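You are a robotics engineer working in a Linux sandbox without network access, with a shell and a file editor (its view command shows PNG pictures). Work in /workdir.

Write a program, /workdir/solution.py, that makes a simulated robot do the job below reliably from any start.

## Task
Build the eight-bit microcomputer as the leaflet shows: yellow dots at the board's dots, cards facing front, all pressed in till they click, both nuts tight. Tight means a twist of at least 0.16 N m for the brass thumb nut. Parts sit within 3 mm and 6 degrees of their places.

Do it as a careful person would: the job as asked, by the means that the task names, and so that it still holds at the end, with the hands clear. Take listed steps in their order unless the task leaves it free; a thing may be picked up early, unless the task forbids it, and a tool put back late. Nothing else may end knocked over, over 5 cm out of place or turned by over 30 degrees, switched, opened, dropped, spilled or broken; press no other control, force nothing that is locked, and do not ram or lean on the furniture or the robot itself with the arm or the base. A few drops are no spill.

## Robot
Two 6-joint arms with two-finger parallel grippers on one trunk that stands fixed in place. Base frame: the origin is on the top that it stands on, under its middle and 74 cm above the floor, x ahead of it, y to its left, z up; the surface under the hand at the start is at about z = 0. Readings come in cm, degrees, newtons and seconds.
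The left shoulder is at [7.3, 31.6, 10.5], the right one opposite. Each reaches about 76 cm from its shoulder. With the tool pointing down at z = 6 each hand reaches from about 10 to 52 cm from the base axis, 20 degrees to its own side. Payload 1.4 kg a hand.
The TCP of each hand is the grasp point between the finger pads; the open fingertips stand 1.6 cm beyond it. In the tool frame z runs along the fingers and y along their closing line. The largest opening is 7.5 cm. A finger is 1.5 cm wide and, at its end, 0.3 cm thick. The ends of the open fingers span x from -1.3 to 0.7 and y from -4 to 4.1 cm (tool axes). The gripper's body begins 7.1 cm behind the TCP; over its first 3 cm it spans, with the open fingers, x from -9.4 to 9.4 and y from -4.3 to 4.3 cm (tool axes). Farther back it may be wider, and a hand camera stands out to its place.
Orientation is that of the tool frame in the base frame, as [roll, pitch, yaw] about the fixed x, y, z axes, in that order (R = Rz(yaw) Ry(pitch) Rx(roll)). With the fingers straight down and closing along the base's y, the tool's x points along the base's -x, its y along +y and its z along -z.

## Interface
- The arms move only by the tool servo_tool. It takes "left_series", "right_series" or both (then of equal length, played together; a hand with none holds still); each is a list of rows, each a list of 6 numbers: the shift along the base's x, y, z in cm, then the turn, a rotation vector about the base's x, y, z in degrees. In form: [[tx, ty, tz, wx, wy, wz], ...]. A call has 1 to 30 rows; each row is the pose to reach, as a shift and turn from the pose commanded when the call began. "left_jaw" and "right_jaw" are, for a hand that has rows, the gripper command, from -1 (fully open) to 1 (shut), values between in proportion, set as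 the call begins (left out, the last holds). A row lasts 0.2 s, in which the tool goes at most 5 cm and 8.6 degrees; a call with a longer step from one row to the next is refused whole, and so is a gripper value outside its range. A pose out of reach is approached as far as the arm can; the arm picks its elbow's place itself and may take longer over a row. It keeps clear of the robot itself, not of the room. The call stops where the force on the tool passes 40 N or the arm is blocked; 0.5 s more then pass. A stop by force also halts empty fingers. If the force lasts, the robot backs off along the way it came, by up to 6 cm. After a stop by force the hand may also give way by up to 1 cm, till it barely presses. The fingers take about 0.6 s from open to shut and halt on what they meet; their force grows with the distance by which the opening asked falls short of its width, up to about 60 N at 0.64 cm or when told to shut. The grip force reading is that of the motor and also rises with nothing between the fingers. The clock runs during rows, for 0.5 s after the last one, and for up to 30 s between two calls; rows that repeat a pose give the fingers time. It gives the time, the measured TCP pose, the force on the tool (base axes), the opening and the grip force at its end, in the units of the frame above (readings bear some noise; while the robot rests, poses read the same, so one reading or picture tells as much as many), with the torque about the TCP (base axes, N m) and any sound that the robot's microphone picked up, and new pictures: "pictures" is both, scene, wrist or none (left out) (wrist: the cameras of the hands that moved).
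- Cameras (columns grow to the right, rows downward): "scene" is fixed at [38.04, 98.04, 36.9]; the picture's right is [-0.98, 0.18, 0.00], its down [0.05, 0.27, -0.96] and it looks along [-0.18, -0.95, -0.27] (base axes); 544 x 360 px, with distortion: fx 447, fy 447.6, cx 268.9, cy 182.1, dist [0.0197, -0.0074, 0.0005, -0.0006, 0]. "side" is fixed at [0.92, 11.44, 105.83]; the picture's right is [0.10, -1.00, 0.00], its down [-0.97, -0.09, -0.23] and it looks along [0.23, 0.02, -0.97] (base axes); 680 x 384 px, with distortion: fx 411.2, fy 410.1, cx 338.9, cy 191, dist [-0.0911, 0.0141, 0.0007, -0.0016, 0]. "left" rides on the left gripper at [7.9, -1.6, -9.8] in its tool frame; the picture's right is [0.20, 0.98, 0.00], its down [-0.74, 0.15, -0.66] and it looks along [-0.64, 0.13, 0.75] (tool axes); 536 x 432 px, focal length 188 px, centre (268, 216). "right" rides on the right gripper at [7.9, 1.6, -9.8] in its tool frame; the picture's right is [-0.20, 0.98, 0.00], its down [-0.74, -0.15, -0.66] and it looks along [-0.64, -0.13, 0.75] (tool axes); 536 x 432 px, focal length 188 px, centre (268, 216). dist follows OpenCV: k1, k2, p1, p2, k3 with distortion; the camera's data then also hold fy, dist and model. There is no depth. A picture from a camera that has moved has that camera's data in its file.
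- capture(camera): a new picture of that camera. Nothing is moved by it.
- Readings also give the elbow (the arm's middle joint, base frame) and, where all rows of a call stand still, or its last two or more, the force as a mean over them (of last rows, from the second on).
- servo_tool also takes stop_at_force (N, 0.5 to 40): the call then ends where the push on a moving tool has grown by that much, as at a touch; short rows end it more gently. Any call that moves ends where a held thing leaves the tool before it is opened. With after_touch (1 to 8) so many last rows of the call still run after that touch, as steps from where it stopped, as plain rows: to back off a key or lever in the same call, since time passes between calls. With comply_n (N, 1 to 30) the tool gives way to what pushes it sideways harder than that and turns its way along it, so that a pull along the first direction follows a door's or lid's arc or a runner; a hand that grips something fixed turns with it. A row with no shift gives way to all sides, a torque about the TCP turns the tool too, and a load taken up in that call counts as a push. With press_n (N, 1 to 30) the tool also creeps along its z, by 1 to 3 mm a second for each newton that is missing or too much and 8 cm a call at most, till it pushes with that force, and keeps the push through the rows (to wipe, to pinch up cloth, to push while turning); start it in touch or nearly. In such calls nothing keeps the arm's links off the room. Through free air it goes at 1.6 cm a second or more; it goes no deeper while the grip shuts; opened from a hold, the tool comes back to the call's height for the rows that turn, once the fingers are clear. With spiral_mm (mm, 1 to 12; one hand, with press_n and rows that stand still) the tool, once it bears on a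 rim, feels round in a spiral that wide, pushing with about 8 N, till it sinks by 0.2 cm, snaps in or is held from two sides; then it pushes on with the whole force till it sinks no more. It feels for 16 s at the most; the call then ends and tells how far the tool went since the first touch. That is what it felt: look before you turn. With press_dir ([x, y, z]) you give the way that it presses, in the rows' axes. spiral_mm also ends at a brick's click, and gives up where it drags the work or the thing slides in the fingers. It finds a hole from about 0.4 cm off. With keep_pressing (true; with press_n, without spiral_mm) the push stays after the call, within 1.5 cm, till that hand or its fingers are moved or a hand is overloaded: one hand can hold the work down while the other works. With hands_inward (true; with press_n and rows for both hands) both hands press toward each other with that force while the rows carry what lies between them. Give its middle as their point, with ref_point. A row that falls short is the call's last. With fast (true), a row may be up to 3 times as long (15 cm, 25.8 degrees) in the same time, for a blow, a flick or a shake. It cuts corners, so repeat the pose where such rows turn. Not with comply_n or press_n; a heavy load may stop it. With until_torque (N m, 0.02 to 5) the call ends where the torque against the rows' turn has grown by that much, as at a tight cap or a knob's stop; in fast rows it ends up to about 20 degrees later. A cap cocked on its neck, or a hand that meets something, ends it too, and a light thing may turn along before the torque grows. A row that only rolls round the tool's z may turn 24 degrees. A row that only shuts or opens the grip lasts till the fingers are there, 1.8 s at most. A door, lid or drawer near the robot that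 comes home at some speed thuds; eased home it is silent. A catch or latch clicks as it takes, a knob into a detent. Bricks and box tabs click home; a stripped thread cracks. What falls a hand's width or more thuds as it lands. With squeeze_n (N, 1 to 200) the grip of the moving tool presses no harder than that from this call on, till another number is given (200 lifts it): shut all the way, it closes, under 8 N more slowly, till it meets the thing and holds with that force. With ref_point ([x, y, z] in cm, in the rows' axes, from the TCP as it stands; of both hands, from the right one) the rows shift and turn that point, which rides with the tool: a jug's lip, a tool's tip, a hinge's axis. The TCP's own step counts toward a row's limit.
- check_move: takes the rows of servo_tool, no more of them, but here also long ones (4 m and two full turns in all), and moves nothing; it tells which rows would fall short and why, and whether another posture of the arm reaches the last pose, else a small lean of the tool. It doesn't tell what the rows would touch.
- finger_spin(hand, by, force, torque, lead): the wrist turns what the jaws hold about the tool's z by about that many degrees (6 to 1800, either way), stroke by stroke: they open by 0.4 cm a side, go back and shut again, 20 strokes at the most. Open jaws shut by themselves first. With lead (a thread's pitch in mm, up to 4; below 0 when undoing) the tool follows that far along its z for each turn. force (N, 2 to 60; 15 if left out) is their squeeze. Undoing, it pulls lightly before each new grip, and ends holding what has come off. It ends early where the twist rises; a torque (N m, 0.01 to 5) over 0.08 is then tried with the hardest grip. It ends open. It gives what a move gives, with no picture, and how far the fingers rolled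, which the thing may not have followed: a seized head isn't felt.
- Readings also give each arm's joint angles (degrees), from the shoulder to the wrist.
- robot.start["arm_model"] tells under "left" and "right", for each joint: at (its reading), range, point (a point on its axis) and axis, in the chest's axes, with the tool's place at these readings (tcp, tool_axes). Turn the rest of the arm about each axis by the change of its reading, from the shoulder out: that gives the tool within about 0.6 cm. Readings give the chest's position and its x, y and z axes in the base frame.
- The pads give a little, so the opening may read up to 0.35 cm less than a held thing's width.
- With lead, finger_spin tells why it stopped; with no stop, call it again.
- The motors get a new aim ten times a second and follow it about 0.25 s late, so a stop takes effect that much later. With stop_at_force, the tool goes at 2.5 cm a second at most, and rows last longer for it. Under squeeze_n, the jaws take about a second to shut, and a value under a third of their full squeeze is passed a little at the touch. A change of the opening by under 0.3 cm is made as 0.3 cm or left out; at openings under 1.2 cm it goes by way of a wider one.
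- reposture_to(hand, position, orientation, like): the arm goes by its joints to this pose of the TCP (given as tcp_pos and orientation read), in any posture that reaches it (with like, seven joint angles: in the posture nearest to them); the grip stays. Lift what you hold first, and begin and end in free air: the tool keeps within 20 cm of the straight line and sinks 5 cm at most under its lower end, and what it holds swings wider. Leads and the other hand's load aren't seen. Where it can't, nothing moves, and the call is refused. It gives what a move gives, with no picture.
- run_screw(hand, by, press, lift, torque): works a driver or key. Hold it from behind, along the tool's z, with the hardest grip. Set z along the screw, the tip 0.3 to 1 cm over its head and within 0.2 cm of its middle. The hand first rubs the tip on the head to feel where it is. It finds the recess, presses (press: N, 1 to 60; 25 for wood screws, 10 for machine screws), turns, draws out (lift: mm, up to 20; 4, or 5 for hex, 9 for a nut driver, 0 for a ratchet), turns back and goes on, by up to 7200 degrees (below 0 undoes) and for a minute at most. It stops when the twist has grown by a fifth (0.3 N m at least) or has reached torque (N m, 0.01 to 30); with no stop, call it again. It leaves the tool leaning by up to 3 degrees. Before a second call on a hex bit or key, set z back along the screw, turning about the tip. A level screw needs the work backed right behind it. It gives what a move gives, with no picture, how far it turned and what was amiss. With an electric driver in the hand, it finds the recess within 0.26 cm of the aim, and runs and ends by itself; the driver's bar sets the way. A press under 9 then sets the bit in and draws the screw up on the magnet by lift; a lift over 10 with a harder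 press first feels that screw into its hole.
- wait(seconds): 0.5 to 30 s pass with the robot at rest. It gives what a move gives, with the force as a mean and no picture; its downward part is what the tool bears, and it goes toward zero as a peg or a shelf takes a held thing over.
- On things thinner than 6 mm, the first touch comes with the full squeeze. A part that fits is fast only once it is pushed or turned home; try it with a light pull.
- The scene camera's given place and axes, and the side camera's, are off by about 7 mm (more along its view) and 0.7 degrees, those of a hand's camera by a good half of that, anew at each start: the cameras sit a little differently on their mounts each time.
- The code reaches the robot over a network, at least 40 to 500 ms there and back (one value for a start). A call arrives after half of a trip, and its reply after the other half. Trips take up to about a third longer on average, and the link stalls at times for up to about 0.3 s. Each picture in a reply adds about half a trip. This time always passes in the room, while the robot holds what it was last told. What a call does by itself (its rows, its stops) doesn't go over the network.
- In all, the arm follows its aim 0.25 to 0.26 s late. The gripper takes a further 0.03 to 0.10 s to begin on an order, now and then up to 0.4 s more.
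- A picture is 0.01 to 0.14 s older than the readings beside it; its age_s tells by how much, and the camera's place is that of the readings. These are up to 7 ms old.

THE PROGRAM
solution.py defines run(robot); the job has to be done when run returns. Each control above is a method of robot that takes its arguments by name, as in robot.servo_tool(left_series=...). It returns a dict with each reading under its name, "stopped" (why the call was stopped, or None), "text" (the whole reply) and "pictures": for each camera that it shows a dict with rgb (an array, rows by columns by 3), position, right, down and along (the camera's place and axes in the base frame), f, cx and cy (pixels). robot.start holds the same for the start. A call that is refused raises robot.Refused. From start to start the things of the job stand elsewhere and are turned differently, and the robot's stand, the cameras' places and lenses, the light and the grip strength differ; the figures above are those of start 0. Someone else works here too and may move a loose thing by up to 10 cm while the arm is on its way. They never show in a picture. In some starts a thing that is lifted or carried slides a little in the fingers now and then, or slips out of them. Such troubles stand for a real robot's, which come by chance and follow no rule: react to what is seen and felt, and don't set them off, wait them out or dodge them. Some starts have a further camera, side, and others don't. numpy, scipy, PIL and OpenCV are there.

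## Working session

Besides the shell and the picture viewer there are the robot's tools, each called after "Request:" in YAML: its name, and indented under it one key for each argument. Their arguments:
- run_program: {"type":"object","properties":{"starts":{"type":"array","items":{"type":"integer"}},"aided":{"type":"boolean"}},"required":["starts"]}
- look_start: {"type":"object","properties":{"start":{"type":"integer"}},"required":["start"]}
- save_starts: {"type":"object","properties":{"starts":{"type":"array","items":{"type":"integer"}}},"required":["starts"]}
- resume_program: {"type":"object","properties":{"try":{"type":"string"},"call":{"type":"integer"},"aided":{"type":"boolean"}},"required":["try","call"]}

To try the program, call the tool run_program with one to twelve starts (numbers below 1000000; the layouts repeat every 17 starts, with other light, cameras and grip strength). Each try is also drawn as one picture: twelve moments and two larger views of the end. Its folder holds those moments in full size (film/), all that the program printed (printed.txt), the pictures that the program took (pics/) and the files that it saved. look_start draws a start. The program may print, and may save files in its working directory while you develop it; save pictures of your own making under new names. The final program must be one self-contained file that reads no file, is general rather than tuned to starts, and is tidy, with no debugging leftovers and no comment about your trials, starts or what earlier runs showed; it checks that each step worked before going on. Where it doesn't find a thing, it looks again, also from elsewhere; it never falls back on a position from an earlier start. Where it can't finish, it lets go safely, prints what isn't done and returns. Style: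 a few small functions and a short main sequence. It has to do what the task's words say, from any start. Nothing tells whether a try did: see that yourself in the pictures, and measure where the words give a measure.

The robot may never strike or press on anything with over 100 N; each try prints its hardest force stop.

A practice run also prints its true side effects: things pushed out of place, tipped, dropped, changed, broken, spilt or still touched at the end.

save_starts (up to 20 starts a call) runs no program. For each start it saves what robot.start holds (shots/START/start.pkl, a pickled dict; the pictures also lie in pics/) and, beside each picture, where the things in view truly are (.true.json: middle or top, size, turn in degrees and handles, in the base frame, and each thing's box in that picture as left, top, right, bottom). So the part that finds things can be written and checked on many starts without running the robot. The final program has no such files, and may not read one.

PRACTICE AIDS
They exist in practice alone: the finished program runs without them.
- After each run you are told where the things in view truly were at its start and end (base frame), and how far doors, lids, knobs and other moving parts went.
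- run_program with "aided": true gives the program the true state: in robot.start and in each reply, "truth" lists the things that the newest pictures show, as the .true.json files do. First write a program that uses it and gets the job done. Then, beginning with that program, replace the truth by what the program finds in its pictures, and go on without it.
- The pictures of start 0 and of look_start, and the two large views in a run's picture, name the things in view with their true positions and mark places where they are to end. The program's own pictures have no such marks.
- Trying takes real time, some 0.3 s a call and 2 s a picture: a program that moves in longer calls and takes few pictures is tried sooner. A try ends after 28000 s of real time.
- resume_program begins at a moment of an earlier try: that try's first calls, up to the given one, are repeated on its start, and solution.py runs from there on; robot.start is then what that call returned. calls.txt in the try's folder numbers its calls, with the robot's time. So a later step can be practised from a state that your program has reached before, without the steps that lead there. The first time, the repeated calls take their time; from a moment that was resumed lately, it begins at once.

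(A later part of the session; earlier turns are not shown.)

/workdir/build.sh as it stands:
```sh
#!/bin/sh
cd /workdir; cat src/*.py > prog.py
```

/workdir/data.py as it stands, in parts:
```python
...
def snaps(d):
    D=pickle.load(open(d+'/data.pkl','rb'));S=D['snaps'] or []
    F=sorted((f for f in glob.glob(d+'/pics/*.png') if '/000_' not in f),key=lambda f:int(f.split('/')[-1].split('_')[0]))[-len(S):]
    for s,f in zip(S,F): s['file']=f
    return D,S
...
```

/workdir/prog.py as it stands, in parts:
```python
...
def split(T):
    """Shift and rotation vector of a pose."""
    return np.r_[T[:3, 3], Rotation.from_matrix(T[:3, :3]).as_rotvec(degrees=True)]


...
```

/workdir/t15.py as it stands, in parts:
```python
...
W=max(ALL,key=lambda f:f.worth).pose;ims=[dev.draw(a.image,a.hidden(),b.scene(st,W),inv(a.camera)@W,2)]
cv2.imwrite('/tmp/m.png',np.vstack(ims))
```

```bash
cd /workdir && sed -n 1,33p src/a_geo.py; cat src/f_survey.py; python -m pyflakes prog.py 2>&1 | head; grep -n "#" prog.py | grep -v "^[0-9]*:# ---" | cut -c1-170; awk 'length>132' prog.py | wc -l
```

```text
"""Builds the eight-bit microcomputer: seven chips, five cards, the hold-down bar and two nuts.

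The arms' readings are too coarse for the fits, so each hand's camera matches solid models of the
kit to its pictures and steers the held part against the board in the same picture.
Lengths are in cm, angles in degrees, forces in N; poses are 4 x 4 matrices.
"""
import re
from collections import Counter, namedtuple
from contextlib import suppress
from copy import copy
from itertools import product

import cv2
import numpy as np
from numpy.linalg import inv, norm
from scipy.optimize import linear_sum_assignment
from scipy.spatial.transform import Rotation


class Setback(Exception):
    """A step did not work out."""


class OutOfReach(Setback):
    """An arm fell short of its rows, so its commanded pose is no longer known."""


class Slip(Setback):
    """What the fingers held has left them."""


# ---------------------------------------------------------------- poses and solids

# ---------------------------------------------------------------- finding things

# A thing is plainly there if its fit has the first worth or, where a glare spoils its colours, the second with that quality.
PLAIN = {"board": (0.22, 0.11, CLEAR), "tray": (0.34, 0.34, 0), "rack": (0.17, 0.17, 0), "bar": (0.29, 0.23, 0.5)}
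ROUGH = (2, 2, 1.5, 3, 3, 5)
OVER_TRAY = [(0, -6, 0), (0, 6, 0), (-4, 10, 0), (4, -10, 0), (4, 10, 0), (-4, -10, 0), (0, 0, 0)]


def look_from(bench, arm, T):
    """Takes a picture with the tool at T; the result is the arm as it stood then."""
    bench.travel(arm, np.clip(arm.solve(T), LOWEST + 2, HIGHEST - 2))
    arm.snap()
    return copy(arm)


def look_around(bench, arm):
    return [look_from(bench, arm, flat(*SHOULDERS[arm.side][:2], swing * np.sign(SHOULDERS[arm.side][1])) @ pose([21, 0, 17], [0, 170, 0]))
            for swing in (-75, -40, -5, 30)]


def look_toward(bench, point, height=17, aside=0):
    """Takes a picture with the nearer arm that has a point in the middle of its free rows."""
    arm = min(bench.arms, key=lambda arm: norm(point[:2] - SHOULDERS[arm.side][:2]))
    x, y = point[:2] - SHOULDERS[arm.side][:2]
    stances = grid(np.arange(19, 39, 1.5), [height, height - 4], range(165, 201, 5))
    tools = flat(*SHOULDERS[arm.side][:2], np.degrees(np.arctan2(y, x)) + aside) @ [
        pose([radius, 0, z], [0, pitch, 0]) for radius, z, pitch in stances]
    rows = pixels(inv(tools @ arm.mount)[:, :3] @ [*point, 1])[:, 1]
    costs = np.abs(rows - 125) + 5 * (height - stances[:, 1]) + 0.5 * np.abs(stances[:, 2] - 170) + 0.2 * arm.strain(tools, 0)
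    for T in tools[np.argsort(costs)]:
        if bench.clearance(arm, arm.solve(T), arm.gap) > 1.5:
            return look_from(bench, arm, T)
    raise Setback("the %s arm finds no place to look from" % arm.side)


def in_view(view, places, within=44):
    seen = apply(inv(view.camera), places[:, :3, 3])
    return (np.abs(pixels(seen) - [268, 130]) < [268, 145]).all(1) & (norm(seen, axis=1) < within) & (seen[:, 2] > 5)


def guesses(bench, thing, views):
    """Where the views suggest that a stand or the bar lies, the likeliest place first."""
    spots = grid(np.arange(5, 56, 1.2), np.arange(-50, 66, 1.2), [0.3])
    spots = spots[bench.distance(spots, [thing] + [part for part in bench.parts if part.host is thing]) > 0]
    places = flat(spots[:, :1], spots[:, 1:2], np.arange(0, 360 if thing is bench.board else 180, 7.5)).reshape(-1, 4, 4)
    scores = np.zeros(len(places))
    for view in views:
        seen = np.flatnonzero(in_view(view, places))
        alike = thing.likeness(view.image, view.hidden(), inv(view.camera) @ places[seen], TABLE, 0.6)
        if thing not in bench.stands:
            alike = by_edges(bench, view, thing, places[seen], alike)
        scores[seen] = np.maximum(scores[seen], alike)
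    return places[promising(scores, places[:, :2, 3], 3, 9)]


def by_edges(bench, view, thing, places, alike):
    """Colour alone does not tell the bar from other pale strips, so the best places are rated by their edges too."""
    scores = np.zeros(len(places))
    for k in promising(alike, places[:, :2, 3], 20, 2.5):
        scores[k] = best(bench.sight(view, thing, places[k:k + 1], (2, 2, 0.5, 1, 1, 5))).worth
    return scores


def sort_cards(view, rack, inertia=0):
    """Tells by their colours in which slots the cards stand; with inertia, only a plain view moves them."""
    cards = [card for card in rack.cards if card.host in (None, rack)]
    scores = np.log(rack.tabs(view.image, view.hidden(), inv(view.camera) @ rack.pose[None])[..., 0])
    if inertia:
        scores += inertia * (np.abs(rack.slots[:, 1, 3] - [[card.local[1, 3]] for card in cards]) < 1)
    for card, slot in zip(cards, linear_sum_assignment(-scores)[1]):
        card.host, card.local = rack, rack.slots[slot]


def line_up(bench, view, guess):
    """The rack's best fit about a guess that may be out by a slot; the cards are sorted to suit it."""
    rack, fits = bench.rack, []
    for T in guess @ flat(0, [0, -4.2, 4.2]):
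        for _ in range(2):
            rack.put(T)
            sort_cards(view, rack)
            fits += bench.sight(view, rack, around(T, 1.2, 0.6, steps(4, 4)), ROUGH, reaches=WIDEST)
            T = fits[-1].pose
    rack.put(best(fits).pose)
    sort_cards(view, rack)
    return best(fits)


def facing(view, card):
    """Evidence that a card's chips are on the side where they are thought to be; below 0 if they are on the other."""
    T = inv(view.camera) @ card.pose
    eye = unit(inv(T)[:3, 3] - [0, 0, 4])
    uv = pixels(apply(T, grid([-2.9, 2.9], [0.2 * np.sign(eye[1])], [3.8, 5.6])))[None]
    if not 0.35 < abs(eye[1]) < 0.8 or card.colour[0] < 100 or sample(view.hidden(), uv).any() or (uv < 0).any():
        return 0
    chips, bare = tones(sample(view.image, uv))[0].reshape(2, 2, 3).transpose(1, 0, 2)
    return -eye[1] * (norm(bare - chips, axis=1).mean() - 0.35)


def confirm(bench, thing, guess):
    """Looks closely at a guess, again where that puts the thing elsewhere; true if it is plainly there."""
    worth, less, quality = PLAIN[thing.name]
    for _ in range(3):
        view = look_toward(bench, guess[:3, 3])
        places = around(guess, 9, 0.75, steps(174 if thing is bench.board else 90, 6))
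        unread = thing is bench.rack and thing.home is None
        if unread:
            thing.put(places[thing.likeness(view.image, view.hidden(), inv(view.camera) @ places).argmax()])
            sort_cards(view, thing)
        fit = best(bench.sight(view, thing, places, ROUGH, 5, reaches=WIDEST)
                   + bench.sight(view, thing, around(guess, 2.25, 0.75, steps(12, 6)), ROUGH, 3, reaches=WIDEST))
        if unread:
            fit = line_up(bench, view, flat(*fit.pose[:2, 3], yaw_of(fit.pose)))
        if fit.worth < worth / 2:
            break
        near = norm(fit.pose[:2, 3] - guess[:2, 3]) < 4
        guess = flat(*fit.pose[:2, 3], yaw_of(fit.pose))
        if near and fit.worth > (less if fit.quality > quality else worth):
            thing.put(fit.pose if thing in bench.stands else guess)
            if thing in bench.stands:
                bench.see_stand(view, thing, 1)
            return True
    return False


def find(bench, thing, views=()):
    """Finds a stand or the bar: where it last was, else by these views, else by new ones along the table."""
    if thing.local is None or not confirm(bench, thing, thing.pose):
        for x in (None, 15, 29, 43):
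            if x:
                views = [look_toward(bench, np.array([x, y, 0])) for y in range(48, -49, -16)]
            if any(confirm(bench, thing, guess) for guess in guesses(bench, thing, views)):
                return
        raise Setback("the %s is not to be seen" % thing.name)


def read_rack(bench, views):
    """Finds out which way the cards face and where each of them stands."""
    rack, evidence = bench.rack, 0
    for aside in (0, 20, -20, 35, -35):
        views = [view for view in views if in_view(view, rack.pose[None])[0]] + [look_toward(bench, rack.pose[:3, 3], 15, aside)]
        if not aside:
            line_up(bench, views[-1], rack.pose)
        for view in views:
            if bench.see_stand(view, rack, 3):
                evidence += sum(facing(view, card) for card in rack.cards)
        if abs(evidence) > 0.4:
            break
        views = []
    if evidence < 0:
        rack.put(rack.pose @ flat(0, 0, 180))
        for card in rack.cards:
            card.local = pose(-2 * card.local[:3, 3] * [1, 1, 0]) @ card.local


def yellow_patches(view):
    """The rays to a picture's yellow patches, among which are the chips' dots and the nuts."""
    _, _, sizes, centres = cv2.connectedComponentsWithStats(yellow(view.image) & (1 - view.hidden()))
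    uv = centres[1:][sizes[1:, cv2.CC_STAT_AREA] > 3]
    return np.c_[(uv - CENTRE) / FOCAL, np.ones(len(uv))]


def beneath(bench, view, ray, height):
    """What bears a thing whose top, at that height, lies on a ray; and the frame on it under that point."""
    for host, level in ((bench.tray, TRAY_FLOOR), (bench.board, SOCKET_TOP - 0.2), (None, 0)):
        frame = host.pose if host else pose()
        camera = inv(frame) @ view.camera
        eye, way = camera[:3, 3], camera[:3, :3] @ ray
        point = eye + way * (level + height - eye[2]) / min(way[2], -0.01)
        if host is None or (np.abs(point) < host.highs[0])[:2].all():
            return host, frame @ flat(*point[:2], 0, level)


def candidates(bench, view, parts, middle):
    """For each yellow patch about the middle that no known thing explains: its host, and each part's best fit there."""
    known = [part for part in bench.parts if part.local is not None and part not in parts]
    for ray in yellow_patches(view):
        host, T = beneath(bench, view, ray, 1)
        if norm(T[:2, 3] - middle[:2]) < 13 and all(other.distance(apply(T, [[0, 0, 1]]))[0] > 0.7 for other in known):
            fits = []
            for part in parts:
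                foot = beneath(bench, view, ray, part.mark[2])[1]
                turned = around(foot, 0.8, 0.2, np.arange(0, 1 if part.kind == "nut" else 360, 9))
                places = np.vstack([turned @ flat(*-top.mean(0)[:2]) for _, top, _ in part.solids[1:]])
                fits.append(best(bench.sight(view, part, places, part.slack(0.003 if host is bench.tray else 0.3),
                                             12 if part.width < 2.1 else 3, host.colour if host else TABLE, NARROW)))
            yield host, T, fits


def find_loose(bench, parts, points):
    """Looks at these points till each of the chips and nuts is plainly seen at a patch of its own."""
    spots, worths, places = [], np.zeros((len(parts), 200)), {}
    for count, point in enumerate(points):
        view = look_toward(bench, point, 12)
        for stand in (bench.board, bench.tray):
            if stand.distance([point])[0] < 8:
                bench.see_stand(view, stand, 3)
        for host, T, fits in candidates(bench, view, parts, point):
            spots.append(T[:2, 3])
            column = np.argmax(norm(spots - T[:2, 3], axis=1) < 2.5)
            for row, fit in enumerate(fits):
                if fit.worth > worths[row, column]:
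                    worths[row, column], places[row, column] = fit.worth, (host, inv(host.pose) @ fit.pose if host else fit.pose)
        chosen = list(zip(*linear_sum_assignment(-worths)))
        if min(worths[key] for key in chosen) > (0.27 - 0.02 * count if count < len(points) - 1 else 0.13):
            for part, key in zip(parts, chosen):
                part.host, part.local = places[key]
            return
    raise Setback("the %s is not to be seen" % parts[min(chosen, key=lambda key: worths[key])[0]].name)


def survey(bench):
    views = []
    for arm in bench.arms:
        arm.resync()
        arm.travel(bench.rise(arm, arm.read, 15.5))
    for arm in bench.arms:
        own = look_around(bench, arm)
        arm.calibrate(own)
        views += own
    for thing in bench.stands + [part for part in bench.parts if part.kind == "bar"]:
        find(bench, thing, views)
    for view in views:
        for stand in bench.stands:
            if in_view(view, stand.pose[None], 38)[0]:
                bench.see_stand(view, stand, 3)
    read_rack(bench, views)
    bench.rack.home = bench.rack.pose
    find_loose(bench, [part for part in bench.parts if part.kind in ("chip", "nut")], apply(bench.tray.pose, OVER_TRAY))


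python3.13: No module named pyflakes
112:SILVER = (155, 145, 137)  # mirrors the room, so it may look lighter or darker than what is beside it
290:# name, colour, the body's length, width and top; the socket's x, y, length, width and contact row
298:# name, colour, the slot's y
301:# How far the mouth of its seat lies above a part's place, how far it must sink under what light push to have entered,
302:# its play, and a spot beside the mouth (with its height) on which it can be set to learn how it sits in the hand.
306:# A tight nut's twist in N m, the least that it turns on its way down the stud, and one step of a stroke.
434:# How far a joint trails its command by friction, either way, and by weight; its stiffness in N cm a degree.
696:LEAFLET_X = 52  # the leaflet stands beyond this, leaning back
698:# The least quality of a stand's fit, the least worth of a part's, and the quality that is good enough to learn from.
711:        # A Kalman filter's state: ten errors of each arm, then x, y and yaw of each stand.
877:# A thing is plainly there if its fit has the first worth or, where a glare spoils its colours, the second with that quality.
1359:# Where a part is tried in turn, in units of its play: along the way it may slide in the pads, and along their closing line.
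1430:        miss = land(bench, arm, pose(aside - drift) @ mouth, 0.3, 0.09, watch=part.kind != "bar")  # its holes blend with the studs
4
```

```bash
cd /workdir && ./build.sh && cp prog.py solution.py && cp prog.py prog_044.py && ls runs | sed 's/.*start//' | sort -n | uniq | tail -5; ls shots | sort -n | tail -3; OMP_NUM_THREADS=1 python smoke.py 9 0.002 | tail -12; md5sum solution.py
```

```text
228
236
237
244
245
14
15
16
      1 in recover the right arm was held thing left the tool
      1 the blue card may stand askew
      1 the red card may stand askew
calls 1623 []
35288f950323f02d7d43a9d96bc15e9d  solution.py
```

Request:
run_program:
  starts: [255,256,257,258,260,262,263,265,267,268,269,271]

```text
start 255: the program ran to its end; ended at 3130 s after 1854 calls; force stops 0; side effects: none; picture: runs/044_start255/film.png
truly, at the start (base frame, cm): green main board middle [38.1, 14.7, 4.9], turned -89.0 degrees; hold-down bar middle [38.1, 32.6, 0.5], turned -96.0 degrees; white processor chip middle [29.2, -10.0, 0.8], turned -89.0 degrees; black memory chip middle [19.8, -17.1, 0.8], turned -89.0 degrees; black memory chip middle [24.4, -9.8, 0.8], turned -89.0 degrees; grey window chip middle [14.8, -10.0, 0.8], turned -89.0 degrees; purple timer chip middle [24.6, -17.0, 0.8], turned -89.0 degrees; silver clock module middle [29.4, -17.4, 0.9], turned -89.0 degrees; blue relay middle [15.0, -17.2, 1.3], turned -89.0 degrees; red circuit card middle [30.4, 45.1, 3.9], turned -75.0 degrees; yellow circuit card middle [22.3, 42.9, 3.9], turned -75.0 degrees; blue circuit card middle [38.5, 47.3, 3.9], turned -75.0 degrees; white circuit card middle [34.5, 46.2, 3.9], turned -75.0 degrees; black circuit card middle [26.4, 44.0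, 3.9], turned -75.0 degrees; brass thumb nut middle [34.2, -16.5, 1.1], turned -89.0 degrees; brass thumb nut middle [34.0, -9.3, 1.1], turned -89.0 degrees
truly, at the end (base frame, cm): green main board middle [38.1, 14.8, 4.9], turned -90.0 degrees; hold-down bar middle [38.1, 21.0, 8.5], turned -89.0 degrees; white processor chip middle [44.3, 9.0, 1.9], turned -89.0 degrees; black memory chip middle [40.3, 11.8, 1.9], turned -90.0 degrees; black memory chip middle [40.4, 6.0, 1.9], turned -90.0 degrees; grey window chip middle [36.3, 11.8, 1.9], turned -89.0 degrees; purple timer chip middle [36.4, 6.0, 1.9], turned -89.0 degrees; silver clock module middle [32.1, 11.8, 1.9], turned -89.0 degrees; blue relay middle [32.2, 6.0, 2.4], turned -89.0 degrees; red circuit card middle [43.2, 21.0, 4.9], turned -89.0 degrees; yellow circuit card middle [40.6, 21.0, 4.9], turned -89.0 degrees; blue circuit card middle [38.0, 21.0, 4.9], turned -90.0 degrees; white circuit card middle [35.4, 21.0, 4.9], turned -89.0 degrees; black circuit card middle [32.8, 20.9, 4.9], turned -89.0 degrees; brass thumb nut middle [29.9, 20.9, 9.7], turned -93.0 degrees; brass thumb nut middle [46.3, 21.1, 9.7], turned -41.0 degrees

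start 256: the program ran to its end; ended at 3203 s after 1681 calls; force stops 2, the hardest at 40 N; side effects: none; picture: runs/044_start256/film.png
truly, at the start (base frame, cm): green main board middle [28.7, 2.4, 4.9], turned -93.0 degrees; hold-down bar middle [49.0, 20.5, 0.5], turned -5.0 degrees; white processor chip middle [42.6, -18.8, 0.8], turned -90.0 degrees; black memory chip middle [33.0, -25.5, 0.8], turned -90.0 degrees; black memory chip middle [37.8, -18.4, 0.8], turned -90.0 degrees; grey window chip middle [28.2, -18.3, 0.8], turned -90.0 degrees; purple timer chip middle [37.8, -25.6, 0.8], turned -90.0 degrees; silver clock module middle [42.6, -26.2, 0.9], turned -90.0 degrees; blue relay middle [28.2, -25.5, 1.3], turned -90.0 degrees; red circuit card middle [27.6, 37.0, 3.9], turned -102.0 degrees; yellow circuit card middle [19.3, 38.8, 3.9], turned -102.0 degrees; blue circuit card middle [35.8, 35.2, 3.9], turned -102.0 degrees; white circuit card middle [31.7, 36.1, 3.9], turned -102.0 degrees; black circuit card middle [23.4, 37.9, 3.9], turned -102.0 degrees; brass thumb nut middle [47.4, -25.4, 1.1], turned -90.0 degrees; brass thumb nut middle [47.4, -18.2, 1.1], turned -90.0 degrees
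truly, at the end (base frame, cm): green main board middle [28.8, 2.4, 4.9], turned -93.0 degrees; hold-down bar middle [29.2, 8.5, 8.5], turned 87.0 degrees; white processor chip middle [34.7, -3.7, 1.9], turned -93.0 degrees; black memory chip middle [30.8, -0.7, 1.9], turned -93.0 degrees; black memory chip middle [30.5, -6.5, 1.9], turned -93.0 degrees; grey window chip middle [26.8, -0.5, 1.9], turned -93.0 degrees; purple timer chip middle [26.5, -6.3, 1.9], turned -92.0 degrees; silver clock module middle [22.6, -0.3, 1.9], turned -93.0 degrees; blue relay middle [22.3, -6.1, 2.4], turned -93.0 degrees; red circuit card middle [34.3, 8.3, 4.9], turned -93.0 degrees; yellow circuit card middle [31.7, 8.5, 4.9], turned -93.0 degrees; blue circuit card middle [29.1, 8.5, 4.9], turned -93.0 degrees; white circuit card middle [26.5, 8.7, 4.9], turned -93.0 degrees; black circuit card middle [23.9, 8.9, 4.9], turned -93.0 degrees; brass thumb nut middle [20.9, 9.0, 9.7], turned 92.0 degrees; brass thumb nut middle [37.3, 8.1, 9.7], turned -165.0 degrees

start 257: the program ran to its end; ended at 3886 s after 2225 calls; force stops 0; side effects: none; picture: runs/044_start257/film.png
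truly, at the start (base frame, cm): green main board middle [34.6, 16.1, 4.9], turned -90.0 degrees; hold-down bar middle [16.8, 19.6, 0.5], turned -174.0 degrees; white processor chip middle [33.1, -9.3, 0.8], turned -93.0 degrees; black memory chip middle [23.2, -15.7, 0.8], turned -93.0 degrees; black memory chip middle [28.3, -8.7, 0.8], turned -93.0 degrees; grey window chip middle [18.7, -8.3, 0.8], turned -93.0 degrees; purple timer chip middle [28.0, -15.9, 0.8], turned -93.0 degrees; silver clock module middle [32.8, -16.7, 0.9], turned -93.0 degrees; blue relay middle [18.4, -15.5, 1.3], turned -93.0 degrees; red circuit card middle [32.6, 40.0, 3.9], turned -86.0 degrees; yellow circuit card middle [24.2, 39.4, 3.9], turned -86.0 degrees; blue circuit card middle [40.9, 40.7, 3.9], turned -86.0 degrees; white circuit card middle [36.7, 40.3, 3.9], turned -86.0 degrees; black circuit card middle [28.4, 39.7, 3.9], turned -86.0 degrees; brass thumb nut middle [37.6, -16.1, 1.1], turned -93.0 degrees; brass thumb nut middle [37.9, -8.9, 1.1], turned -93.0 degrees
truly, at the end (base frame, cm): green main board middle [34.7, 16.1, 4.9], turned -90.0 degrees; hold-down bar middle [34.8, 22.3, 8.5], turned -90.0 degrees; white processor chip middle [40.9, 10.3, 1.9], turned -90.0 degrees; black memory chip middle [36.9, 7.3, 1.9], turned -90.0 degrees; black memory chip middle [36.9, 13.1, 1.9], turned -90.0 degrees; grey window chip middle [32.9, 13.1, 1.9], turned -90.0 degrees; purple timer chip middle [32.9, 7.3, 1.9], turned -90.0 degrees; silver clock module middle [28.7, 13.2, 1.9], turned -88.0 degrees; blue relay middle [28.7, 7.4, 2.4], turned -90.0 degrees; red circuit card middle [39.9, 22.3, 4.9], turned -90.0 degrees; yellow circuit card middle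 [37.3, 22.3, 4.9], turned -90.0 degrees; blue circuit card middle [34.7, 22.3, 4.9], turned -90.0 degrees; white circuit card middle [32.1, 22.3, 4.9], turned -90.0 degrees; black circuit card middle [29.5, 22.3, 4.9], turned -90.0 degrees; brass thumb nut middle [26.6, 22.4, 9.7], turned 2.0 degrees; brass thumb nut middle [43.0, 22.3, 9.7], turned 44.0 degrees

start 258: the program ran to its end; ended at 2701 s after 1653 calls; force stops 0; side effects: none; picture: runs/044_start258/film.png
truly, at the start (base frame, cm): green main board middle [35.2, 3.7, 4.9], turned -10.0 degrees; hold-down bar middle [28.9, 24.8, 0.5], turned -94.0 degrees; white processor chip middle [40.5, -17.7, 0.8], turned -95.0 degrees; black memory chip middle [30.3, -23.6, 0.8], turned -95.0 degrees; black memory chip middle [35.7, -16.8, 0.8], turned -95.0 degrees; grey window chip middle [26.2, -16.0, 0.8], turned -95.0 degrees; purple timer chip middle [35.1, -24.0, 0.8], turned -95.0 degrees; silver clock module middle [39.8, -25.0, 0.9], turned -95.0 degrees; blue relay middle [25.5, -23.2, 1.3], turned -95.0 degrees; red circuit card middle [27.0, 36.4, 3.9], turned -82.0 degrees; yellow circuit card middle [18.7, 35.2, 3.9], turned -82.0 degrees; blue circuit card middle [35.3, 37.5, 3.9], turned -82.0 degrees; white circuit card middle [31.2, 36.9, 3.9], turned -82.0 degrees; black circuit card middle [22.8, 35.8, 3.9], turned -82.0 degrees; brass thumb nut middle [44.7, -24.7, 1.1], turned -95.0 degrees; brass thumb nut middle [45.3, -17.5, 1.1], turned -95.0 degrees
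truly, at the end (base frame, cm): green main board middle [35.3, 3.8, 4.9], turned -10.0 degrees; hold-down bar middle [29.2, 4.8, 8.5], turned 170.0 degrees; white processor chip middle [42.1, 8.9, 1.9], turned -10.0 degrees; black memory chip middle [44.3, 4.4, 1.9], turned -10.0 degrees; black memory chip middle [38.6, 5.4, 1.9], turned -10.0 degrees; grey window chip middle [37.9, 1.5, 1.9], turned -11.0 degrees; purple timer chip middle [43.6, 0.5, 1.9], turned -10.0 degrees; silver clock module middle [37.2, -2.7, 1.9], turned -10.0 degrees; blue relay middle [42.9, -3.7, 2.4], turned -10.0 degrees; red circuit card middle [30.1, 10.0, 4.9], turned -10.0 degrees; yellow circuit card middle [29.7, 7.4, 4.9], turned -10.0 degrees; blue circuit card middle [29.2, 4.9, 4.9], turned -10.0 degrees; white circuit card middle [28.7, 2.3, 4.9], turned -10.0 degrees; black circuit card middle [28.3, -0.3, 4.9], turned -10.0 degrees; brass thumb nut middle [27.7, -3.2, 9.7], turned -173.0 degrees; brass thumb nut middle [30.6, 12.9, 9.7], turned -143.0 degrees

start 260: the program ran to its end; ended at 3220 s after 1951 calls; force stops 1, the hardest at 40 N; side effects: none; picture: runs/044_start260/film.png
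truly, at the start (base frame, cm): green main board middle [23.0, 14.2, 4.9], turned -88.0 degrees; hold-down bar middle [29.8, 30.4, 0.5], turned -88.0 degrees; white processor chip middle [34.0, -7.5, 0.8], turned -90.0 degrees; black memory chip middle [24.5, -14.4, 0.8], turned -90.0 degrees; black memory chip middle [29.2, -7.2, 0.8], turned -90.0 degrees; grey window chip middle [19.6, -7.2, 0.8], turned -90.0 degrees; purple timer chip middle [29.3, -14.4, 0.8], turned -90.0 degrees; silver clock module middle [34.1, -14.9, 0.9], turned -90.0 degrees; blue relay middle [19.7, -14.4, 1.3], turned -90.0 degrees; red circuit card middle [28.0, 43.1, 3.9], turned -108.0 degrees; yellow circuit card middle [20.0, 45.8, 3.9], turned -108.0 degrees; blue circuit card middle [36.0, 40.5, 3.9], turned -108.0 degrees; white circuit card middle [32.0, 41.8, 3.9], turned -108.0 degrees; black circuit card middle [24.0, 44.4, 3.9], turned -108.0 degrees; brass thumb nut middle [38.9, -14.1, 1.1], turned -90.0 degrees; brass thumb nut middle [38.8, -6.9, 1.1], turned -90.0 degrees
truly, at the end (base frame, cm): green main board middle [23.0, 14.1, 4.9], turned -87.0 degrees; hold-down bar middle [22.6, 20.4, 8.5], turned -87.0 degrees; white processor chip middle [29.4, 8.6, 1.9], turned -87.0 degrees; black memory chip middle [25.6, 5.5, 1.9], turned -87.0 degrees; black memory chip middle [25.3, 11.2, 1.9], turned -88.0 degrees; grey window chip middle [21.3, 11.1, 1.9], turned -87.0 degrees; purple timer chip middle [21.6, 5.3, 1.9], turned -87.0 degrees; silver clock module middle [17.1, 10.9, 1.9], turned -87.0 degrees; blue relay middle [17.4, 5.1, 2.4], turned -88.0 degrees; red circuit card middle [27.9, 20.6, 4.9], turned -87.0 degrees; yellow circuit card middle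 [25.3, 20.5, 4.9], turned -87.0 degrees; blue circuit card middle [22.7, 20.3, 4.9], turned -87.0 degrees; white circuit card middle [20.1, 20.2, 4.9], turned -87.0 degrees; black circuit card middle [17.5, 20.1, 4.9], turned -88.0 degrees; brass thumb nut middle [30.9, 20.7, 9.7], turned 125.0 degrees; brass thumb nut middle [14.5, 19.9, 9.7], turned -105.0 degrees

start 262: the program ran to its end; ended at 5305 s after 2690 calls; force stops 0; side effects: none; picture: runs/044_start262/film.png
truly, at the start (base frame, cm): green main board middle [31.0, 21.5, 4.9], turned 14.0 degrees; hold-down bar middle [38.1, 38.9, 0.5], turned -76.0 degrees; white processor chip middle [29.0, -0.2, 0.8], turned -89.0 degrees; black memory chip middle [19.6, -7.3, 0.8], turned -89.0 degrees; black memory chip middle [24.2, 0.0, 0.8], turned -89.0 degrees; grey window chip middle [14.6, -0.2, 0.8], turned -89.0 degrees; purple timer chip middle [24.4, -7.1, 0.8], turned -89.0 degrees; silver clock module middle [29.2, -7.6, 0.9], turned -89.0 degrees; blue relay middle [14.8, -7.4, 1.3], turned -89.0 degrees; red circuit card middle [19.8, 54.3, 3.9], turned -78.0 degrees; yellow circuit card middle [11.6, 52.6, 3.9], turned -78.0 degrees; blue circuit card middle [28.1, 56.0, 3.9], turned -78.0 degrees; white circuit card middle [24.0, 55.2, 3.9], turned -78.0 degrees; black circuit card middle [15.7, 53.4, 3.9], turned -78.0 degrees; brass thumb nut middle [33.9, -6.7, 1.1], turned -89.0 degrees; brass thumb nut middle [33.8, 0.5, 1.1], turned -89.0 degrees
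truly, at the end (base frame, cm): green main board middle [32.9, 23.6, 4.9], turned -20.0 degrees; hold-down bar middle [27.1, 25.8, 8.5], turned -20.0 degrees; white processor chip middle [40.5, 27.4, 2.0], turned -20.0 degrees; black memory chip middle [36.5, 24.6, 1.9], turned -20.0 degrees; black memory chip middle [41.9, 22.6, 1.9], turned -20.0 degrees; grey window chip middle [35.1, 20.9, 1.9], turned -20.0 degrees; purple timer chip middle [40.6, 18.9, 1.9], turned -21.0 degrees; silver clock module middle [33.7, 16.9, 1.9], turned -20.0 degrees; blue relay middle [39.1, 14.9, 2.4], turned -21.0 degrees; red circuit card middle [28.9, 30.6, 4.9], turned -20.0 degrees; yellow circuit card middle [28.0, 28.2, 4.9], turned -20.0 degrees; blue circuit card middle [27.1, 25.7, 4.9], turned -20.0 degrees; white circuit card middle [26.2, 23.3, 4.9], turned -20.0 degrees; black circuit card middle [25.3, 20.8, 4.9], turned -20.0 degrees; brass thumb nut middle [29.9, 33.4, 9.7], turned 24.0 degrees; brass thumb nut middle [24.3, 18.0, 9.7], turned -18.0 degrees

start 263: the program ran to its end; ended at 2923 s after 1838 calls; force stops 0; side effects: none; picture: runs/044_start263/film.png
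truly, at the start (base frame, cm): green main board middle [29.2, 12.5, 4.9], turned -90.0 degrees; hold-down bar middle [47.0, 33.0, 0.5], turned 0.0 degrees; white processor chip middle [37.8, -14.9, 0.8], turned -90.0 degrees; black memory chip middle [28.1, -21.7, 0.8], turned -90.0 degrees; black memory chip middle [33.0, -14.5, 0.8], turned -90.0 degrees; grey window chip middle [23.4, -14.4, 0.8], turned -90.0 degrees; purple timer chip middle [32.9, -21.7, 0.8], turned -90.0 degrees; silver clock module middle [37.7, -22.3, 0.9], turned -90.0 degrees; blue relay middle [23.3, -21.6, 1.3], turned -90.0 degrees; red circuit card middle [30.9, 38.3, 3.9], turned -61.0 degrees; yellow circuit card middle [23.6, 34.2, 3.9], turned -61.0 degrees; blue circuit card middle [38.3, 42.3, 3.9], turned -61.0 degrees; white circuit card middle [34.6, 40.3, 3.9], turned -61.0 degrees; black circuit card middle [27.2, 36.2, 3.9], turned -61.0 degrees; brass thumb nut middle [42.5, -21.5, 1.1], turned -90.0 degrees; brass thumb nut middle [42.6, -14.3, 1.1], turned -90.0 degrees
truly, at the end (base frame, cm): green main board middle [29.3, 12.5, 4.9], turned -90.0 degrees; hold-down bar middle [29.4, 18.7, 8.5], turned -90.0 degrees; white processor chip middle [35.5, 6.7, 1.9], turned -90.0 degrees; black memory chip middle [31.5, 3.7, 1.9], turned -90.0 degrees; black memory chip middle [31.5, 9.5, 1.9], turned -90.0 degrees; grey window chip middle [27.5, 9.5, 1.9], turned -90.0 degrees; purple timer chip middle [27.5, 3.7, 1.9], turned -89.0 degrees; silver clock module middle [23.3, 9.5, 1.9], turned -90.0 degrees; blue relay middle [23.3, 3.7, 2.4], turned -90.0 degrees; red circuit card middle [34.5, 18.6, 4.9], turned -90.0 degrees; yellow circuit card middle [31.9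, 18.6, 4.9], turned -90.0 degrees; blue circuit card middle [29.3, 18.7, 4.9], turned -90.0 degrees; white circuit card middle [26.7, 18.7, 4.9], turned -90.0 degrees; black circuit card middle [24.1, 18.7, 4.9], turned -90.0 degrees; brass thumb nut middle [21.1, 18.7, 9.7], turned -145.0 degrees; brass thumb nut middle [37.5, 18.7, 9.7], turned 167.0 degrees

start 265: the program ran to its end; ended at 4126 s after 2356 calls; force stops 0; side effects: none; picture: runs/044_start265/film.png
truly, at the start (base frame, cm): green main board middle [34.4, 15.1, 4.9], turned -87.0 degrees; hold-down bar middle [33.2, 32.3, 0.5], turned -89.0 degrees; white processor chip middle [35.4, -9.3, 0.8], turned -86.0 degrees; black memory chip middle [26.3, -16.8, 0.8], turned -86.0 degrees; black memory chip middle [30.5, -9.3, 0.8], turned -86.0 degrees; grey window chip middle [21.0, -10.0, 0.8], turned -86.0 degrees; purple timer chip middle [31.1, -16.5, 0.8], turned -86.0 degrees; silver clock module middle [35.9, -16.7, 0.9], turned -86.0 degrees; blue relay middle [21.5, -17.2, 1.3], turned -86.0 degrees; red circuit card middle [19.9, 44.7, 3.9], turned -75.0 degrees; yellow circuit card middle [11.8, 42.5, 3.9], turned -75.0 degrees; blue circuit card middle [28.0, 46.9, 3.9], turned -75.0 degrees; white circuit card middle [23.9, 45.8, 3.9], turned -75.0 degrees; black circuit card middle [15.8, 43.6, 3.9], turned -75.0 degrees; brass thumb nut middle [40.6, -15.6, 1.1], turned -86.0 degrees; brass thumb nut middle [40.1, -8.4, 1.1], turned -86.0 degrees
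truly, at the end (base frame, cm): green main board middle [34.5, 15.1, 4.9], turned -87.0 degrees; hold-down bar middle [34.2, 21.3, 8.5], turned -87.0 degrees; white processor chip middle [41.0, 9.7, 1.9], turned -87.0 degrees; black memory chip middle [36.8, 12.2, 1.9], turned -87.0 degrees; black memory chip middle [37.2, 6.4, 1.9], turned -87.0 degrees; grey window chip middle [32.8, 12.0, 1.9], turned -87.0 degrees; purple timer chip middle [33.2, 6.2, 1.9], turned -87.0 degrees; silver clock module middle [28.6, 11.8, 1.9], turned -87.0 degrees; blue relay middle [29.0, 6.0, 2.4], turned -87.0 degrees; red circuit card middle [39.3, 21.6, 4.9], turned -87.0 degrees; yellow circuit card middle [36.7, 21.5, 4.9], turned -87.0 degrees; blue circuit card middle [34.1, 21.3, 4.9], turned -87.0 degrees; white circuit card middle [31.5, 21.1, 4.9], turned -87.0 degrees; black circuit card middle [28.9, 21.1, 4.9], turned -87.0 degrees; brass thumb nut middle [42.3, 21.7, 9.7], turned 109.0 degrees; brass thumb nut middle [25.9, 20.8, 9.7], turned -100.0 degrees

start 267: the program ran to its end; ended at 3546 s after 2333 calls; force stops 0; side effects: none; picture: runs/044_start267/film.png
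truly, at the start (base frame, cm): green main board middle [37.3, -5.2, 4.9], turned -79.0 degrees; hold-down bar middle [15.6, 21.1, 0.5], turned -177.0 degrees; white processor chip middle [33.8, -30.8, 0.8], turned -93.0 degrees; black memory chip middle [23.9, -37.1, 0.8], turned -93.0 degrees; black memory chip middle [29.0, -30.2, 0.8], turned -93.0 degrees; grey window chip middle [19.4, -29.7, 0.8], turned -93.0 degrees; purple timer chip middle [28.7, -37.3, 0.8], turned -93.0 degrees; silver clock module middle [33.4, -38.2, 0.9], turned -93.0 degrees; blue relay middle [19.1, -36.9, 1.3], turned -93.0 degrees; red circuit card middle [41.9, 25.0, 3.9], turned -75.0 degrees; yellow circuit card middle [33.8, 22.8, 3.9], turned -75.0 degrees; blue circuit card middle [50.0, 27.1, 3.9], turned -75.0 degrees; white circuit card middle [45.9, 26.0, 3.9], turned -75.0 degrees; black circuit card middle [37.8, 23.9, 3.9], turned -75.0 degrees; brass thumb nut middle [38.3, -37.6, 1.1], turned -93.0 degrees; brass thumb nut middle [38.6, -30.4, 1.1], turned -93.0 degrees
truly, at the end (base frame, cm): green main board middle [37.3, -5.2, 4.9], turned -79.0 degrees; hold-down bar middle [36.1, 0.9, 8.5], turned 101.0 degrees; white processor chip middle [44.6, -9.7, 1.9], turned -79.0 degrees; black memory chip middle [40.1, -7.7, 1.9], turned -78.0 degrees; black memory chip middle [41.2, -13.4, 1.9], turned -79.0 degrees; grey window chip middle [36.2, -8.5, 1.9], turned -78.0 degrees; purple timer chip middle [37.3, -14.2, 1.9], turned -79.0 degrees; silver clock module middle [32.0, -9.3, 1.9], turned -79.0 degrees; blue relay middle [33.2, -15.0, 2.4], turned -79.0 degrees; red circuit card middle [41.2, 1.9, 4.9], turned -79.0 degrees; yellow circuit card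 middle [38.6, 1.4, 4.9], turned -79.0 degrees; blue circuit card middle [36.1, 0.9, 4.9], turned -79.0 degrees; white circuit card middle [33.5, 0.4, 4.9], turned -79.0 degrees; black circuit card middle [31.0, -0.2, 4.9], turned -79.0 degrees; brass thumb nut middle [28.1, -0.7, 9.7], turned -57.0 degrees; brass thumb nut middle [44.1, 2.5, 9.7], turned -89.0 degrees

start 268: the program ran to its end; ended at 2852 s after 1812 calls; force stops 0; side effects: none; picture: runs/044_start268/film.png
truly, at the start (base frame, cm): green main board middle [36.4, -6.9, 4.9], turned -88.0 degrees; hold-down bar middle [14.3, 10.1, 0.5], turned -73.0 degrees; white processor chip middle [36.4, -30.1, 0.8], turned -92.0 degrees; black memory chip middle [26.6, -36.5, 0.8], turned -92.0 degrees; black memory chip middle [31.7, -29.5, 0.8], turned -92.0 degrees; grey window chip middle [22.1, -29.2, 0.8], turned -92.0 degrees; purple timer chip middle [31.4, -36.7, 0.8], turned -92.0 degrees; silver clock module middle [36.1, -37.5, 0.9], turned -92.0 degrees; blue relay middle [21.8, -36.4, 1.3], turned -92.0 degrees; red circuit card middle [41.1, 26.3, 3.9], turned -73.0 degrees; yellow circuit card middle [33.1, 23.7, 3.9], turned -73.0 degrees; blue circuit card middle [49.1, 28.8, 3.9], turned -73.0 degrees; white circuit card middle [45.1, 27.5, 3.9], turned -73.0 degrees; black circuit card middle [37.1, 25.0, 3.9], turned -73.0 degrees; brass thumb nut middle [41.0, -36.9, 1.1], turned -92.0 degrees; brass thumb nut middle [41.3, -29.7, 1.1], turned -92.0 degrees
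truly, at the end (base frame, cm): green main board middle [36.5, -6.9, 4.9], turned -88.0 degrees; hold-down bar middle [36.2, -0.8, 8.5], turned -88.0 degrees; white processor chip middle [42.9, -12.5, 1.9], turned -88.0 degrees; black memory chip middle [39.0, -15.6, 1.9], turned -88.0 degrees; black memory chip middle [38.8, -9.8, 1.9], turned -88.0 degrees; grey window chip middle [34.8, -10.0, 1.9], turned -88.0 degrees; purple timer chip middle [35.0, -15.8, 1.9], turned -88.0 degrees; silver clock module middle [30.6, -10.1, 1.9], turned -89.0 degrees; blue relay middle [30.8, -15.9, 2.4], turned -87.0 degrees; red circuit card middle [41.4, -0.5, 4.9], turned -88.0 degrees; yellow circuit card middle [38.8, -0.6, 4.9], turned -88.0 degrees; blue circuit card middle [36.3, -0.7, 4.9], turned -88.0 degrees; white circuit card middle [33.7, -0.8, 4.9], turned -88.0 degrees; black circuit card middle [31.1, -0.9, 4.9], turned -88.0 degrees; brass thumb nut middle [44.5, -0.5, 9.7], turned -174.0 degrees; brass thumb nut middle [28.1, -1.0, 9.7], turned -50.0 degrees

start 269: the program ran to its end; ended at 3746 s after 2234 calls; force stops 0; side effects: none; picture: runs/044_start269/film.png
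truly, at the start (base frame, cm): green main board middle [34.0, 1.2, 4.9], turned 101.0 degrees; hold-down bar middle [8.8, 12.2, 0.5], turned -19.0 degrees; white processor chip middle [36.2, -23.5, 0.8], turned -93.0 degrees; black memory chip middle [26.2, -29.7, 0.8], turned -93.0 degrees; black memory chip middle [31.4, -22.8, 0.8], turned -93.0 degrees; grey window chip middle [21.8, -22.3, 0.8], turned -93.0 degrees; purple timer chip middle [31.0, -30.0, 0.8], turned -93.0 degrees; silver clock module middle [35.8, -30.9, 0.9], turned -93.0 degrees; blue relay middle [21.4, -29.5, 1.3], turned -93.0 degrees; red circuit card middle [28.7, 27.8, 3.9], turned -117.0 degrees; yellow circuit card middle [21.2, 31.6, 3.9], turned -117.0 degrees; blue circuit card middle [36.2, 24.0, 3.9], turned -117.0 degrees; white circuit card middle [32.5, 25.9, 3.9], turned -117.0 degrees; black circuit card middle [25.0, 29.7, 3.9], turned -117.0 degrees; brass thumb nut middle [40.6, -30.3, 1.1], turned -93.0 degrees; brass thumb nut middle [41.0, -23.1, 1.1], turned -93.0 degrees
truly, at the end (base frame, cm): green main board middle [34.0, 1.2, 4.9], turned 101.0 degrees; hold-down bar middle [35.3, -4.9, 8.5], turned -79.0 degrees; white processor chip middle [26.8, 5.7, 1.9], turned 101.0 degrees; black memory chip middle [30.2, 9.4, 1.9], turned 101.0 degrees; black memory chip middle [31.3, 3.7, 1.9], turned 101.0 degrees; grey window chip middle [35.2, 4.5, 1.9], turned 101.0 degrees; purple timer chip middle [34.1, 10.2, 1.9], turned 101.0 degrees; silver clock module middle [39.4, 5.3, 1.9], turned 102.0 degrees; blue relay middle [38.2, 11.0, 2.4], turned 101.0 degrees; red circuit card middle [30.2, -5.9, 4.9], turned 101.0 degrees; yellow circuit card middle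 [32.7, -5.4, 4.9], turned 101.0 degrees; blue circuit card middle [35.3, -4.9, 4.9], turned 101.0 degrees; white circuit card middle [37.8, -4.4, 4.9], turned 101.0 degrees; black circuit card middle [40.4, -3.9, 4.9], turned 101.0 degrees; brass thumb nut middle [43.3, -3.3, 9.7], turned 55.0 degrees; brass thumb nut middle [27.2, -6.5, 9.7], turned -169.0 degrees

start 271: the program ran to its end; ended at 2873 s after 1708 calls; force stops 1, the hardest at 40 N; side effects: none; picture: runs/044_start271/film.png
truly, at the start (base frame, cm): green main board middle [23.1, -5.9, 4.9], turned -8.0 degrees; hold-down bar middle [32.0, 14.0, 0.5], turned 92.0 degrees; white processor chip middle [30.8, -25.7, 0.8], turned -83.0 degrees; black memory chip middle [22.1, -33.6, 0.8], turned -83.0 degrees; black memory chip middle [26.0, -25.8, 0.8], turned -83.0 degrees; grey window chip middle [16.5, -27.0, 0.8], turned -83.0 degrees; purple timer chip middle [26.8, -33.0, 0.8], turned -83.0 degrees; silver clock module middle [31.7, -33.0, 0.9], turned -83.0 degrees; blue relay middle [17.3, -34.1, 1.3], turned -83.0 degrees; red circuit card middle [35.0, 26.1, 3.9], turned -94.0 degrees; yellow circuit card middle [26.6, 26.7, 3.9], turned -94.0 degrees; blue circuit card middle [43.4, 25.5, 3.9], turned -94.0 degrees; white circuit card middle [39.2, 25.8, 3.9], turned -94.0 degrees; black circuit card middle [30.8, 26.4, 3.9], turned -94.0 degrees; brass thumb nut middle [36.4, -31.6, 1.1], turned -83.0 degrees; brass thumb nut middle [35.5, -24.5, 1.1], turned -83.0 degrees
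truly, at the end (base frame, cm): green main board middle [23.2, -5.7, 4.9], turned -9.0 degrees; hold-down bar middle [17.1, -4.8, 8.5], turned -9.0 degrees; white processor chip middle [29.9, -0.5, 1.9], turned -9.0 degrees; black memory chip middle [32.2, -5.0, 1.9], turned -9.0 degrees; black memory chip middle [26.5, -4.0, 1.9], turned -9.0 degrees; grey window chip middle [25.9, -8.0, 1.9], turned -9.0 degrees; purple timer chip middle [31.6, -8.9, 1.9], turned -9.0 degrees; silver clock module middle [25.2, -12.1, 1.9], turned -9.0 degrees; blue relay middle [31.0, -13.1, 2.4], turned -9.0 degrees; red circuit card middle [17.9, 0.3, 4.9], turned -10.0 degrees; yellow circuit card middle [17.5, -2.2, 4.9], turned -9.0 degrees; blue circuit card middle [17.1, -4.8, 4.9], turned -9.0 degrees; white circuit card middle [16.7, -7.4, 4.9], turned -10.0 degrees; black circuit card middle [16.2, -9.9, 4.9], turned -10.0 degrees; brass thumb nut middle [15.8, -12.9, 9.7], turned -139.0 degrees; brass thumb nut middle [18.4, 3.3, 9.7], turned -38.0 degrees
```

View /workdir/runs/044_start262/film.png

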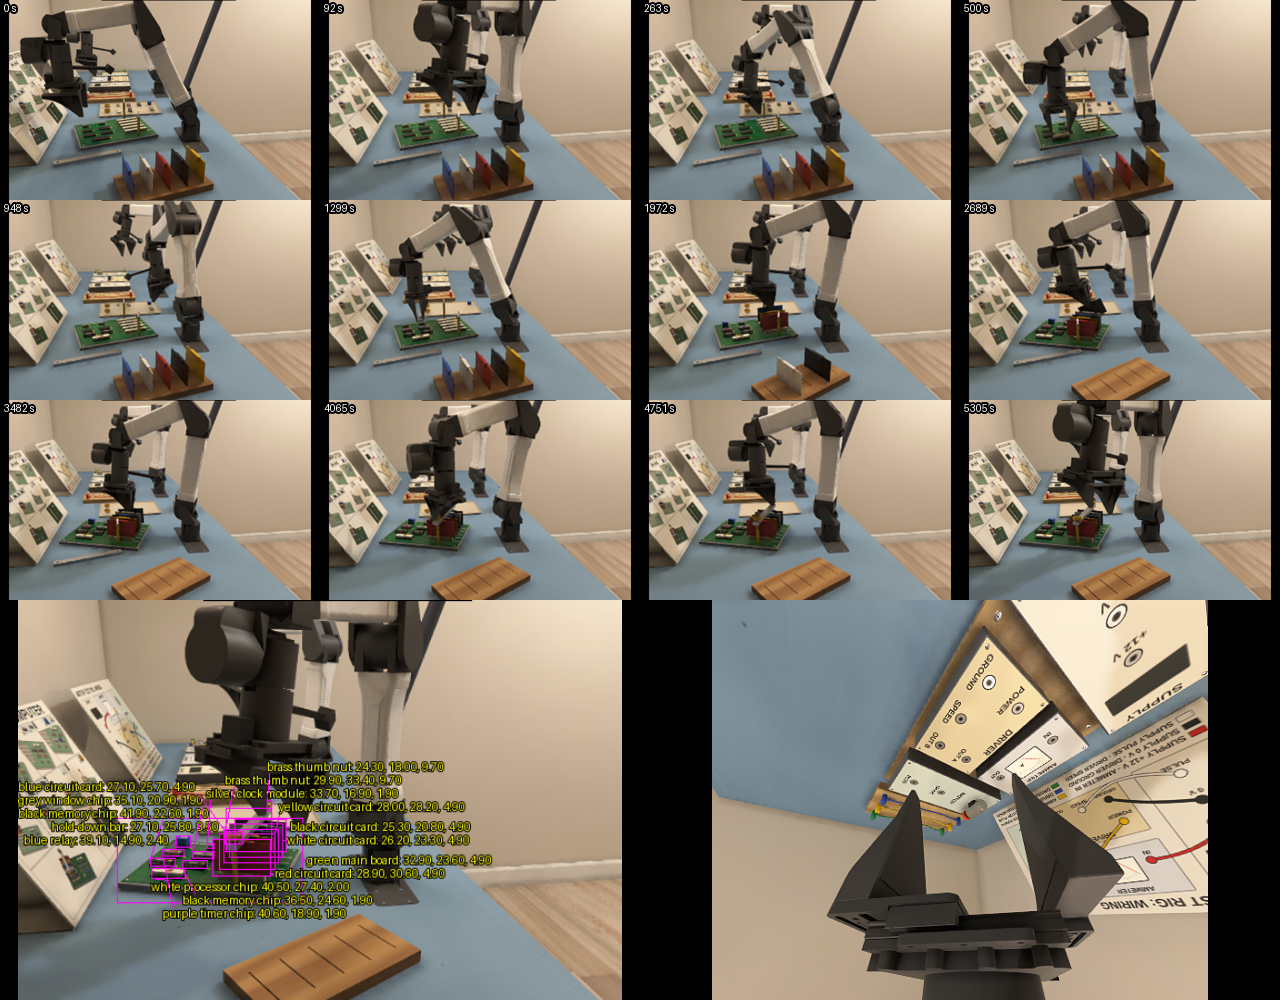

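```bash
cd /workdir; ls runs/044_start262 runs/044_start262/film; ls runs/044_start262/pics | wc -l; ls runs/044_start262/pics | head -8; cat runs/044_start*/printed.txt; grep -n "reposture" runs/044_start262/calls.txt; grep -v "servo_tool$\|capture$\|check_move$\|reposture_to$" runs/044_start262/calls.txt | head; cat runs/044_start262/pics/010*.json | head -30
```

```text
runs/044_start262:
calls.txt
film
film.png
pics
printed.txt
solution.py

runs/044_start262/film:
00_0s.png
01_92s.png
02_263s.png
03_500s.png
04_948s.png
05_1299s.png
06_1972s.png
07_2689s.png
08_3482s.png
09_4065s.png
10_4751s.png
11_5305s.png
790
000_left.json
000_left.png
000_right.json
000_right.png
000_scene.json
000_scene.png
000_side.json
000_side.png
1:1 1.2 s reposture_to
3:3 4.8 s reposture_to
145:145 386.8 s reposture_to
146:146 388.1 s reposture_to
248:248 560.8 s reposture_to
249:249 562.1 s reposture_to
1234:1234 2297.1 s reposture_to
1235:1235 2298.3 s reposture_to
1358:1358 2559.5 s reposture_to
1359:1359 2560.7 s reposture_to
1427:1427 2673.0 s reposture_to
1428:1428 2674.3 s reposture_to
1495:1495 2786.4 s reposture_to
1496:1496 2787.8 s reposture_to
1514:1514 2834.4 s reposture_to
1515:1515 2835.7 s reposture_to
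1577:1577 2947.7 s reposture_to
1578:1578 2948.9 s reposture_to
1689:1689 3126.0 s reposture_to
1690:1690 3127.3 s reposture_to
1894:1894 3448.3 s reposture_to
1895:1895 3449.6 s reposture_to
2390:2390 4513.8 s reposture_to
2404:2404 4547.4 s reposture_to
2667:2667 5248.2 s reposture_to
2682:2682 5283.1 s reposture_to
2687:2687 5293.1 s reposture_to
2688:2688 5294.4 s reposture_to
{"position": [7.51, 18.66, 25.54], "right": [0.8971, 0.4401, -0.0382], "down": [0.2988, -0.5407, 0.7864], "along": [0.3255, -0.7168, -0.6166], "f": 187.5, "cx": 268.0, "cy": 216.0, "age_s": 0.033}
```

```bash
cd /workdir && cat > raw.py <<'E'
# raw.py RUN [cols=] [z=] n... : the wrist picture at or before each call, for runs without a log
import sys,glob,cv2,numpy as np
d='/workdir/runs/'+sys.argv[1];caps=[int(l.split()[0]) for l in open(d+'/calls.txt') if l.strip().endswith('capture')]
files=sorted([f for f in glob.glob(d+'/pics/*.png') if not f.split('/')[-1].startswith('000_')],key=lambda f:int(f.split('/')[-1].split('_')[0]))
cols,z,ims=4,.75,[]
for a in sys.argv[2:]:
    if a.startswith('cols='): cols=int(a[5:]);continue
    if a.startswith('z='): z=float(a[2:]);continue
    lo,hi=map(int,a.split('-')) if '-' in a else (None,int(a))
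    ks=[k for k,c in enumerate(caps) if lo<=c<=hi] if lo else [max(k for k,c in enumerate(caps) if c<=hi)]
    for k in ks:
        im=np.ascontiguousarray(cv2.resize(cv2.imread(files[k])[:300],None,fx=z,fy=z,interpolation=cv2.INTER_CUBIC)[::-1,::-1]);cv2.putText(im,'%d %s'%(caps[k],files[k].split('_')[-1][0]),(3,14),0,.5,(0,255,255),1);ims.append(im)
ims+=[0*ims[0]]*(-len(ims)%cols)
cv2.imwrite('/tmp/m.png',np.vstack([np.hstack(ims[i:i+cols]) for i in range(0,len(ims),cols)]));print(len(caps),len(files))
E
python raw.py 044_start262 1190 1215 1225 1233 1240 1290 1340 1357 1365 1400 1426 1435 1480 1494 1505 1513 1522 1576 1590 1688
```

```text
391 391
```

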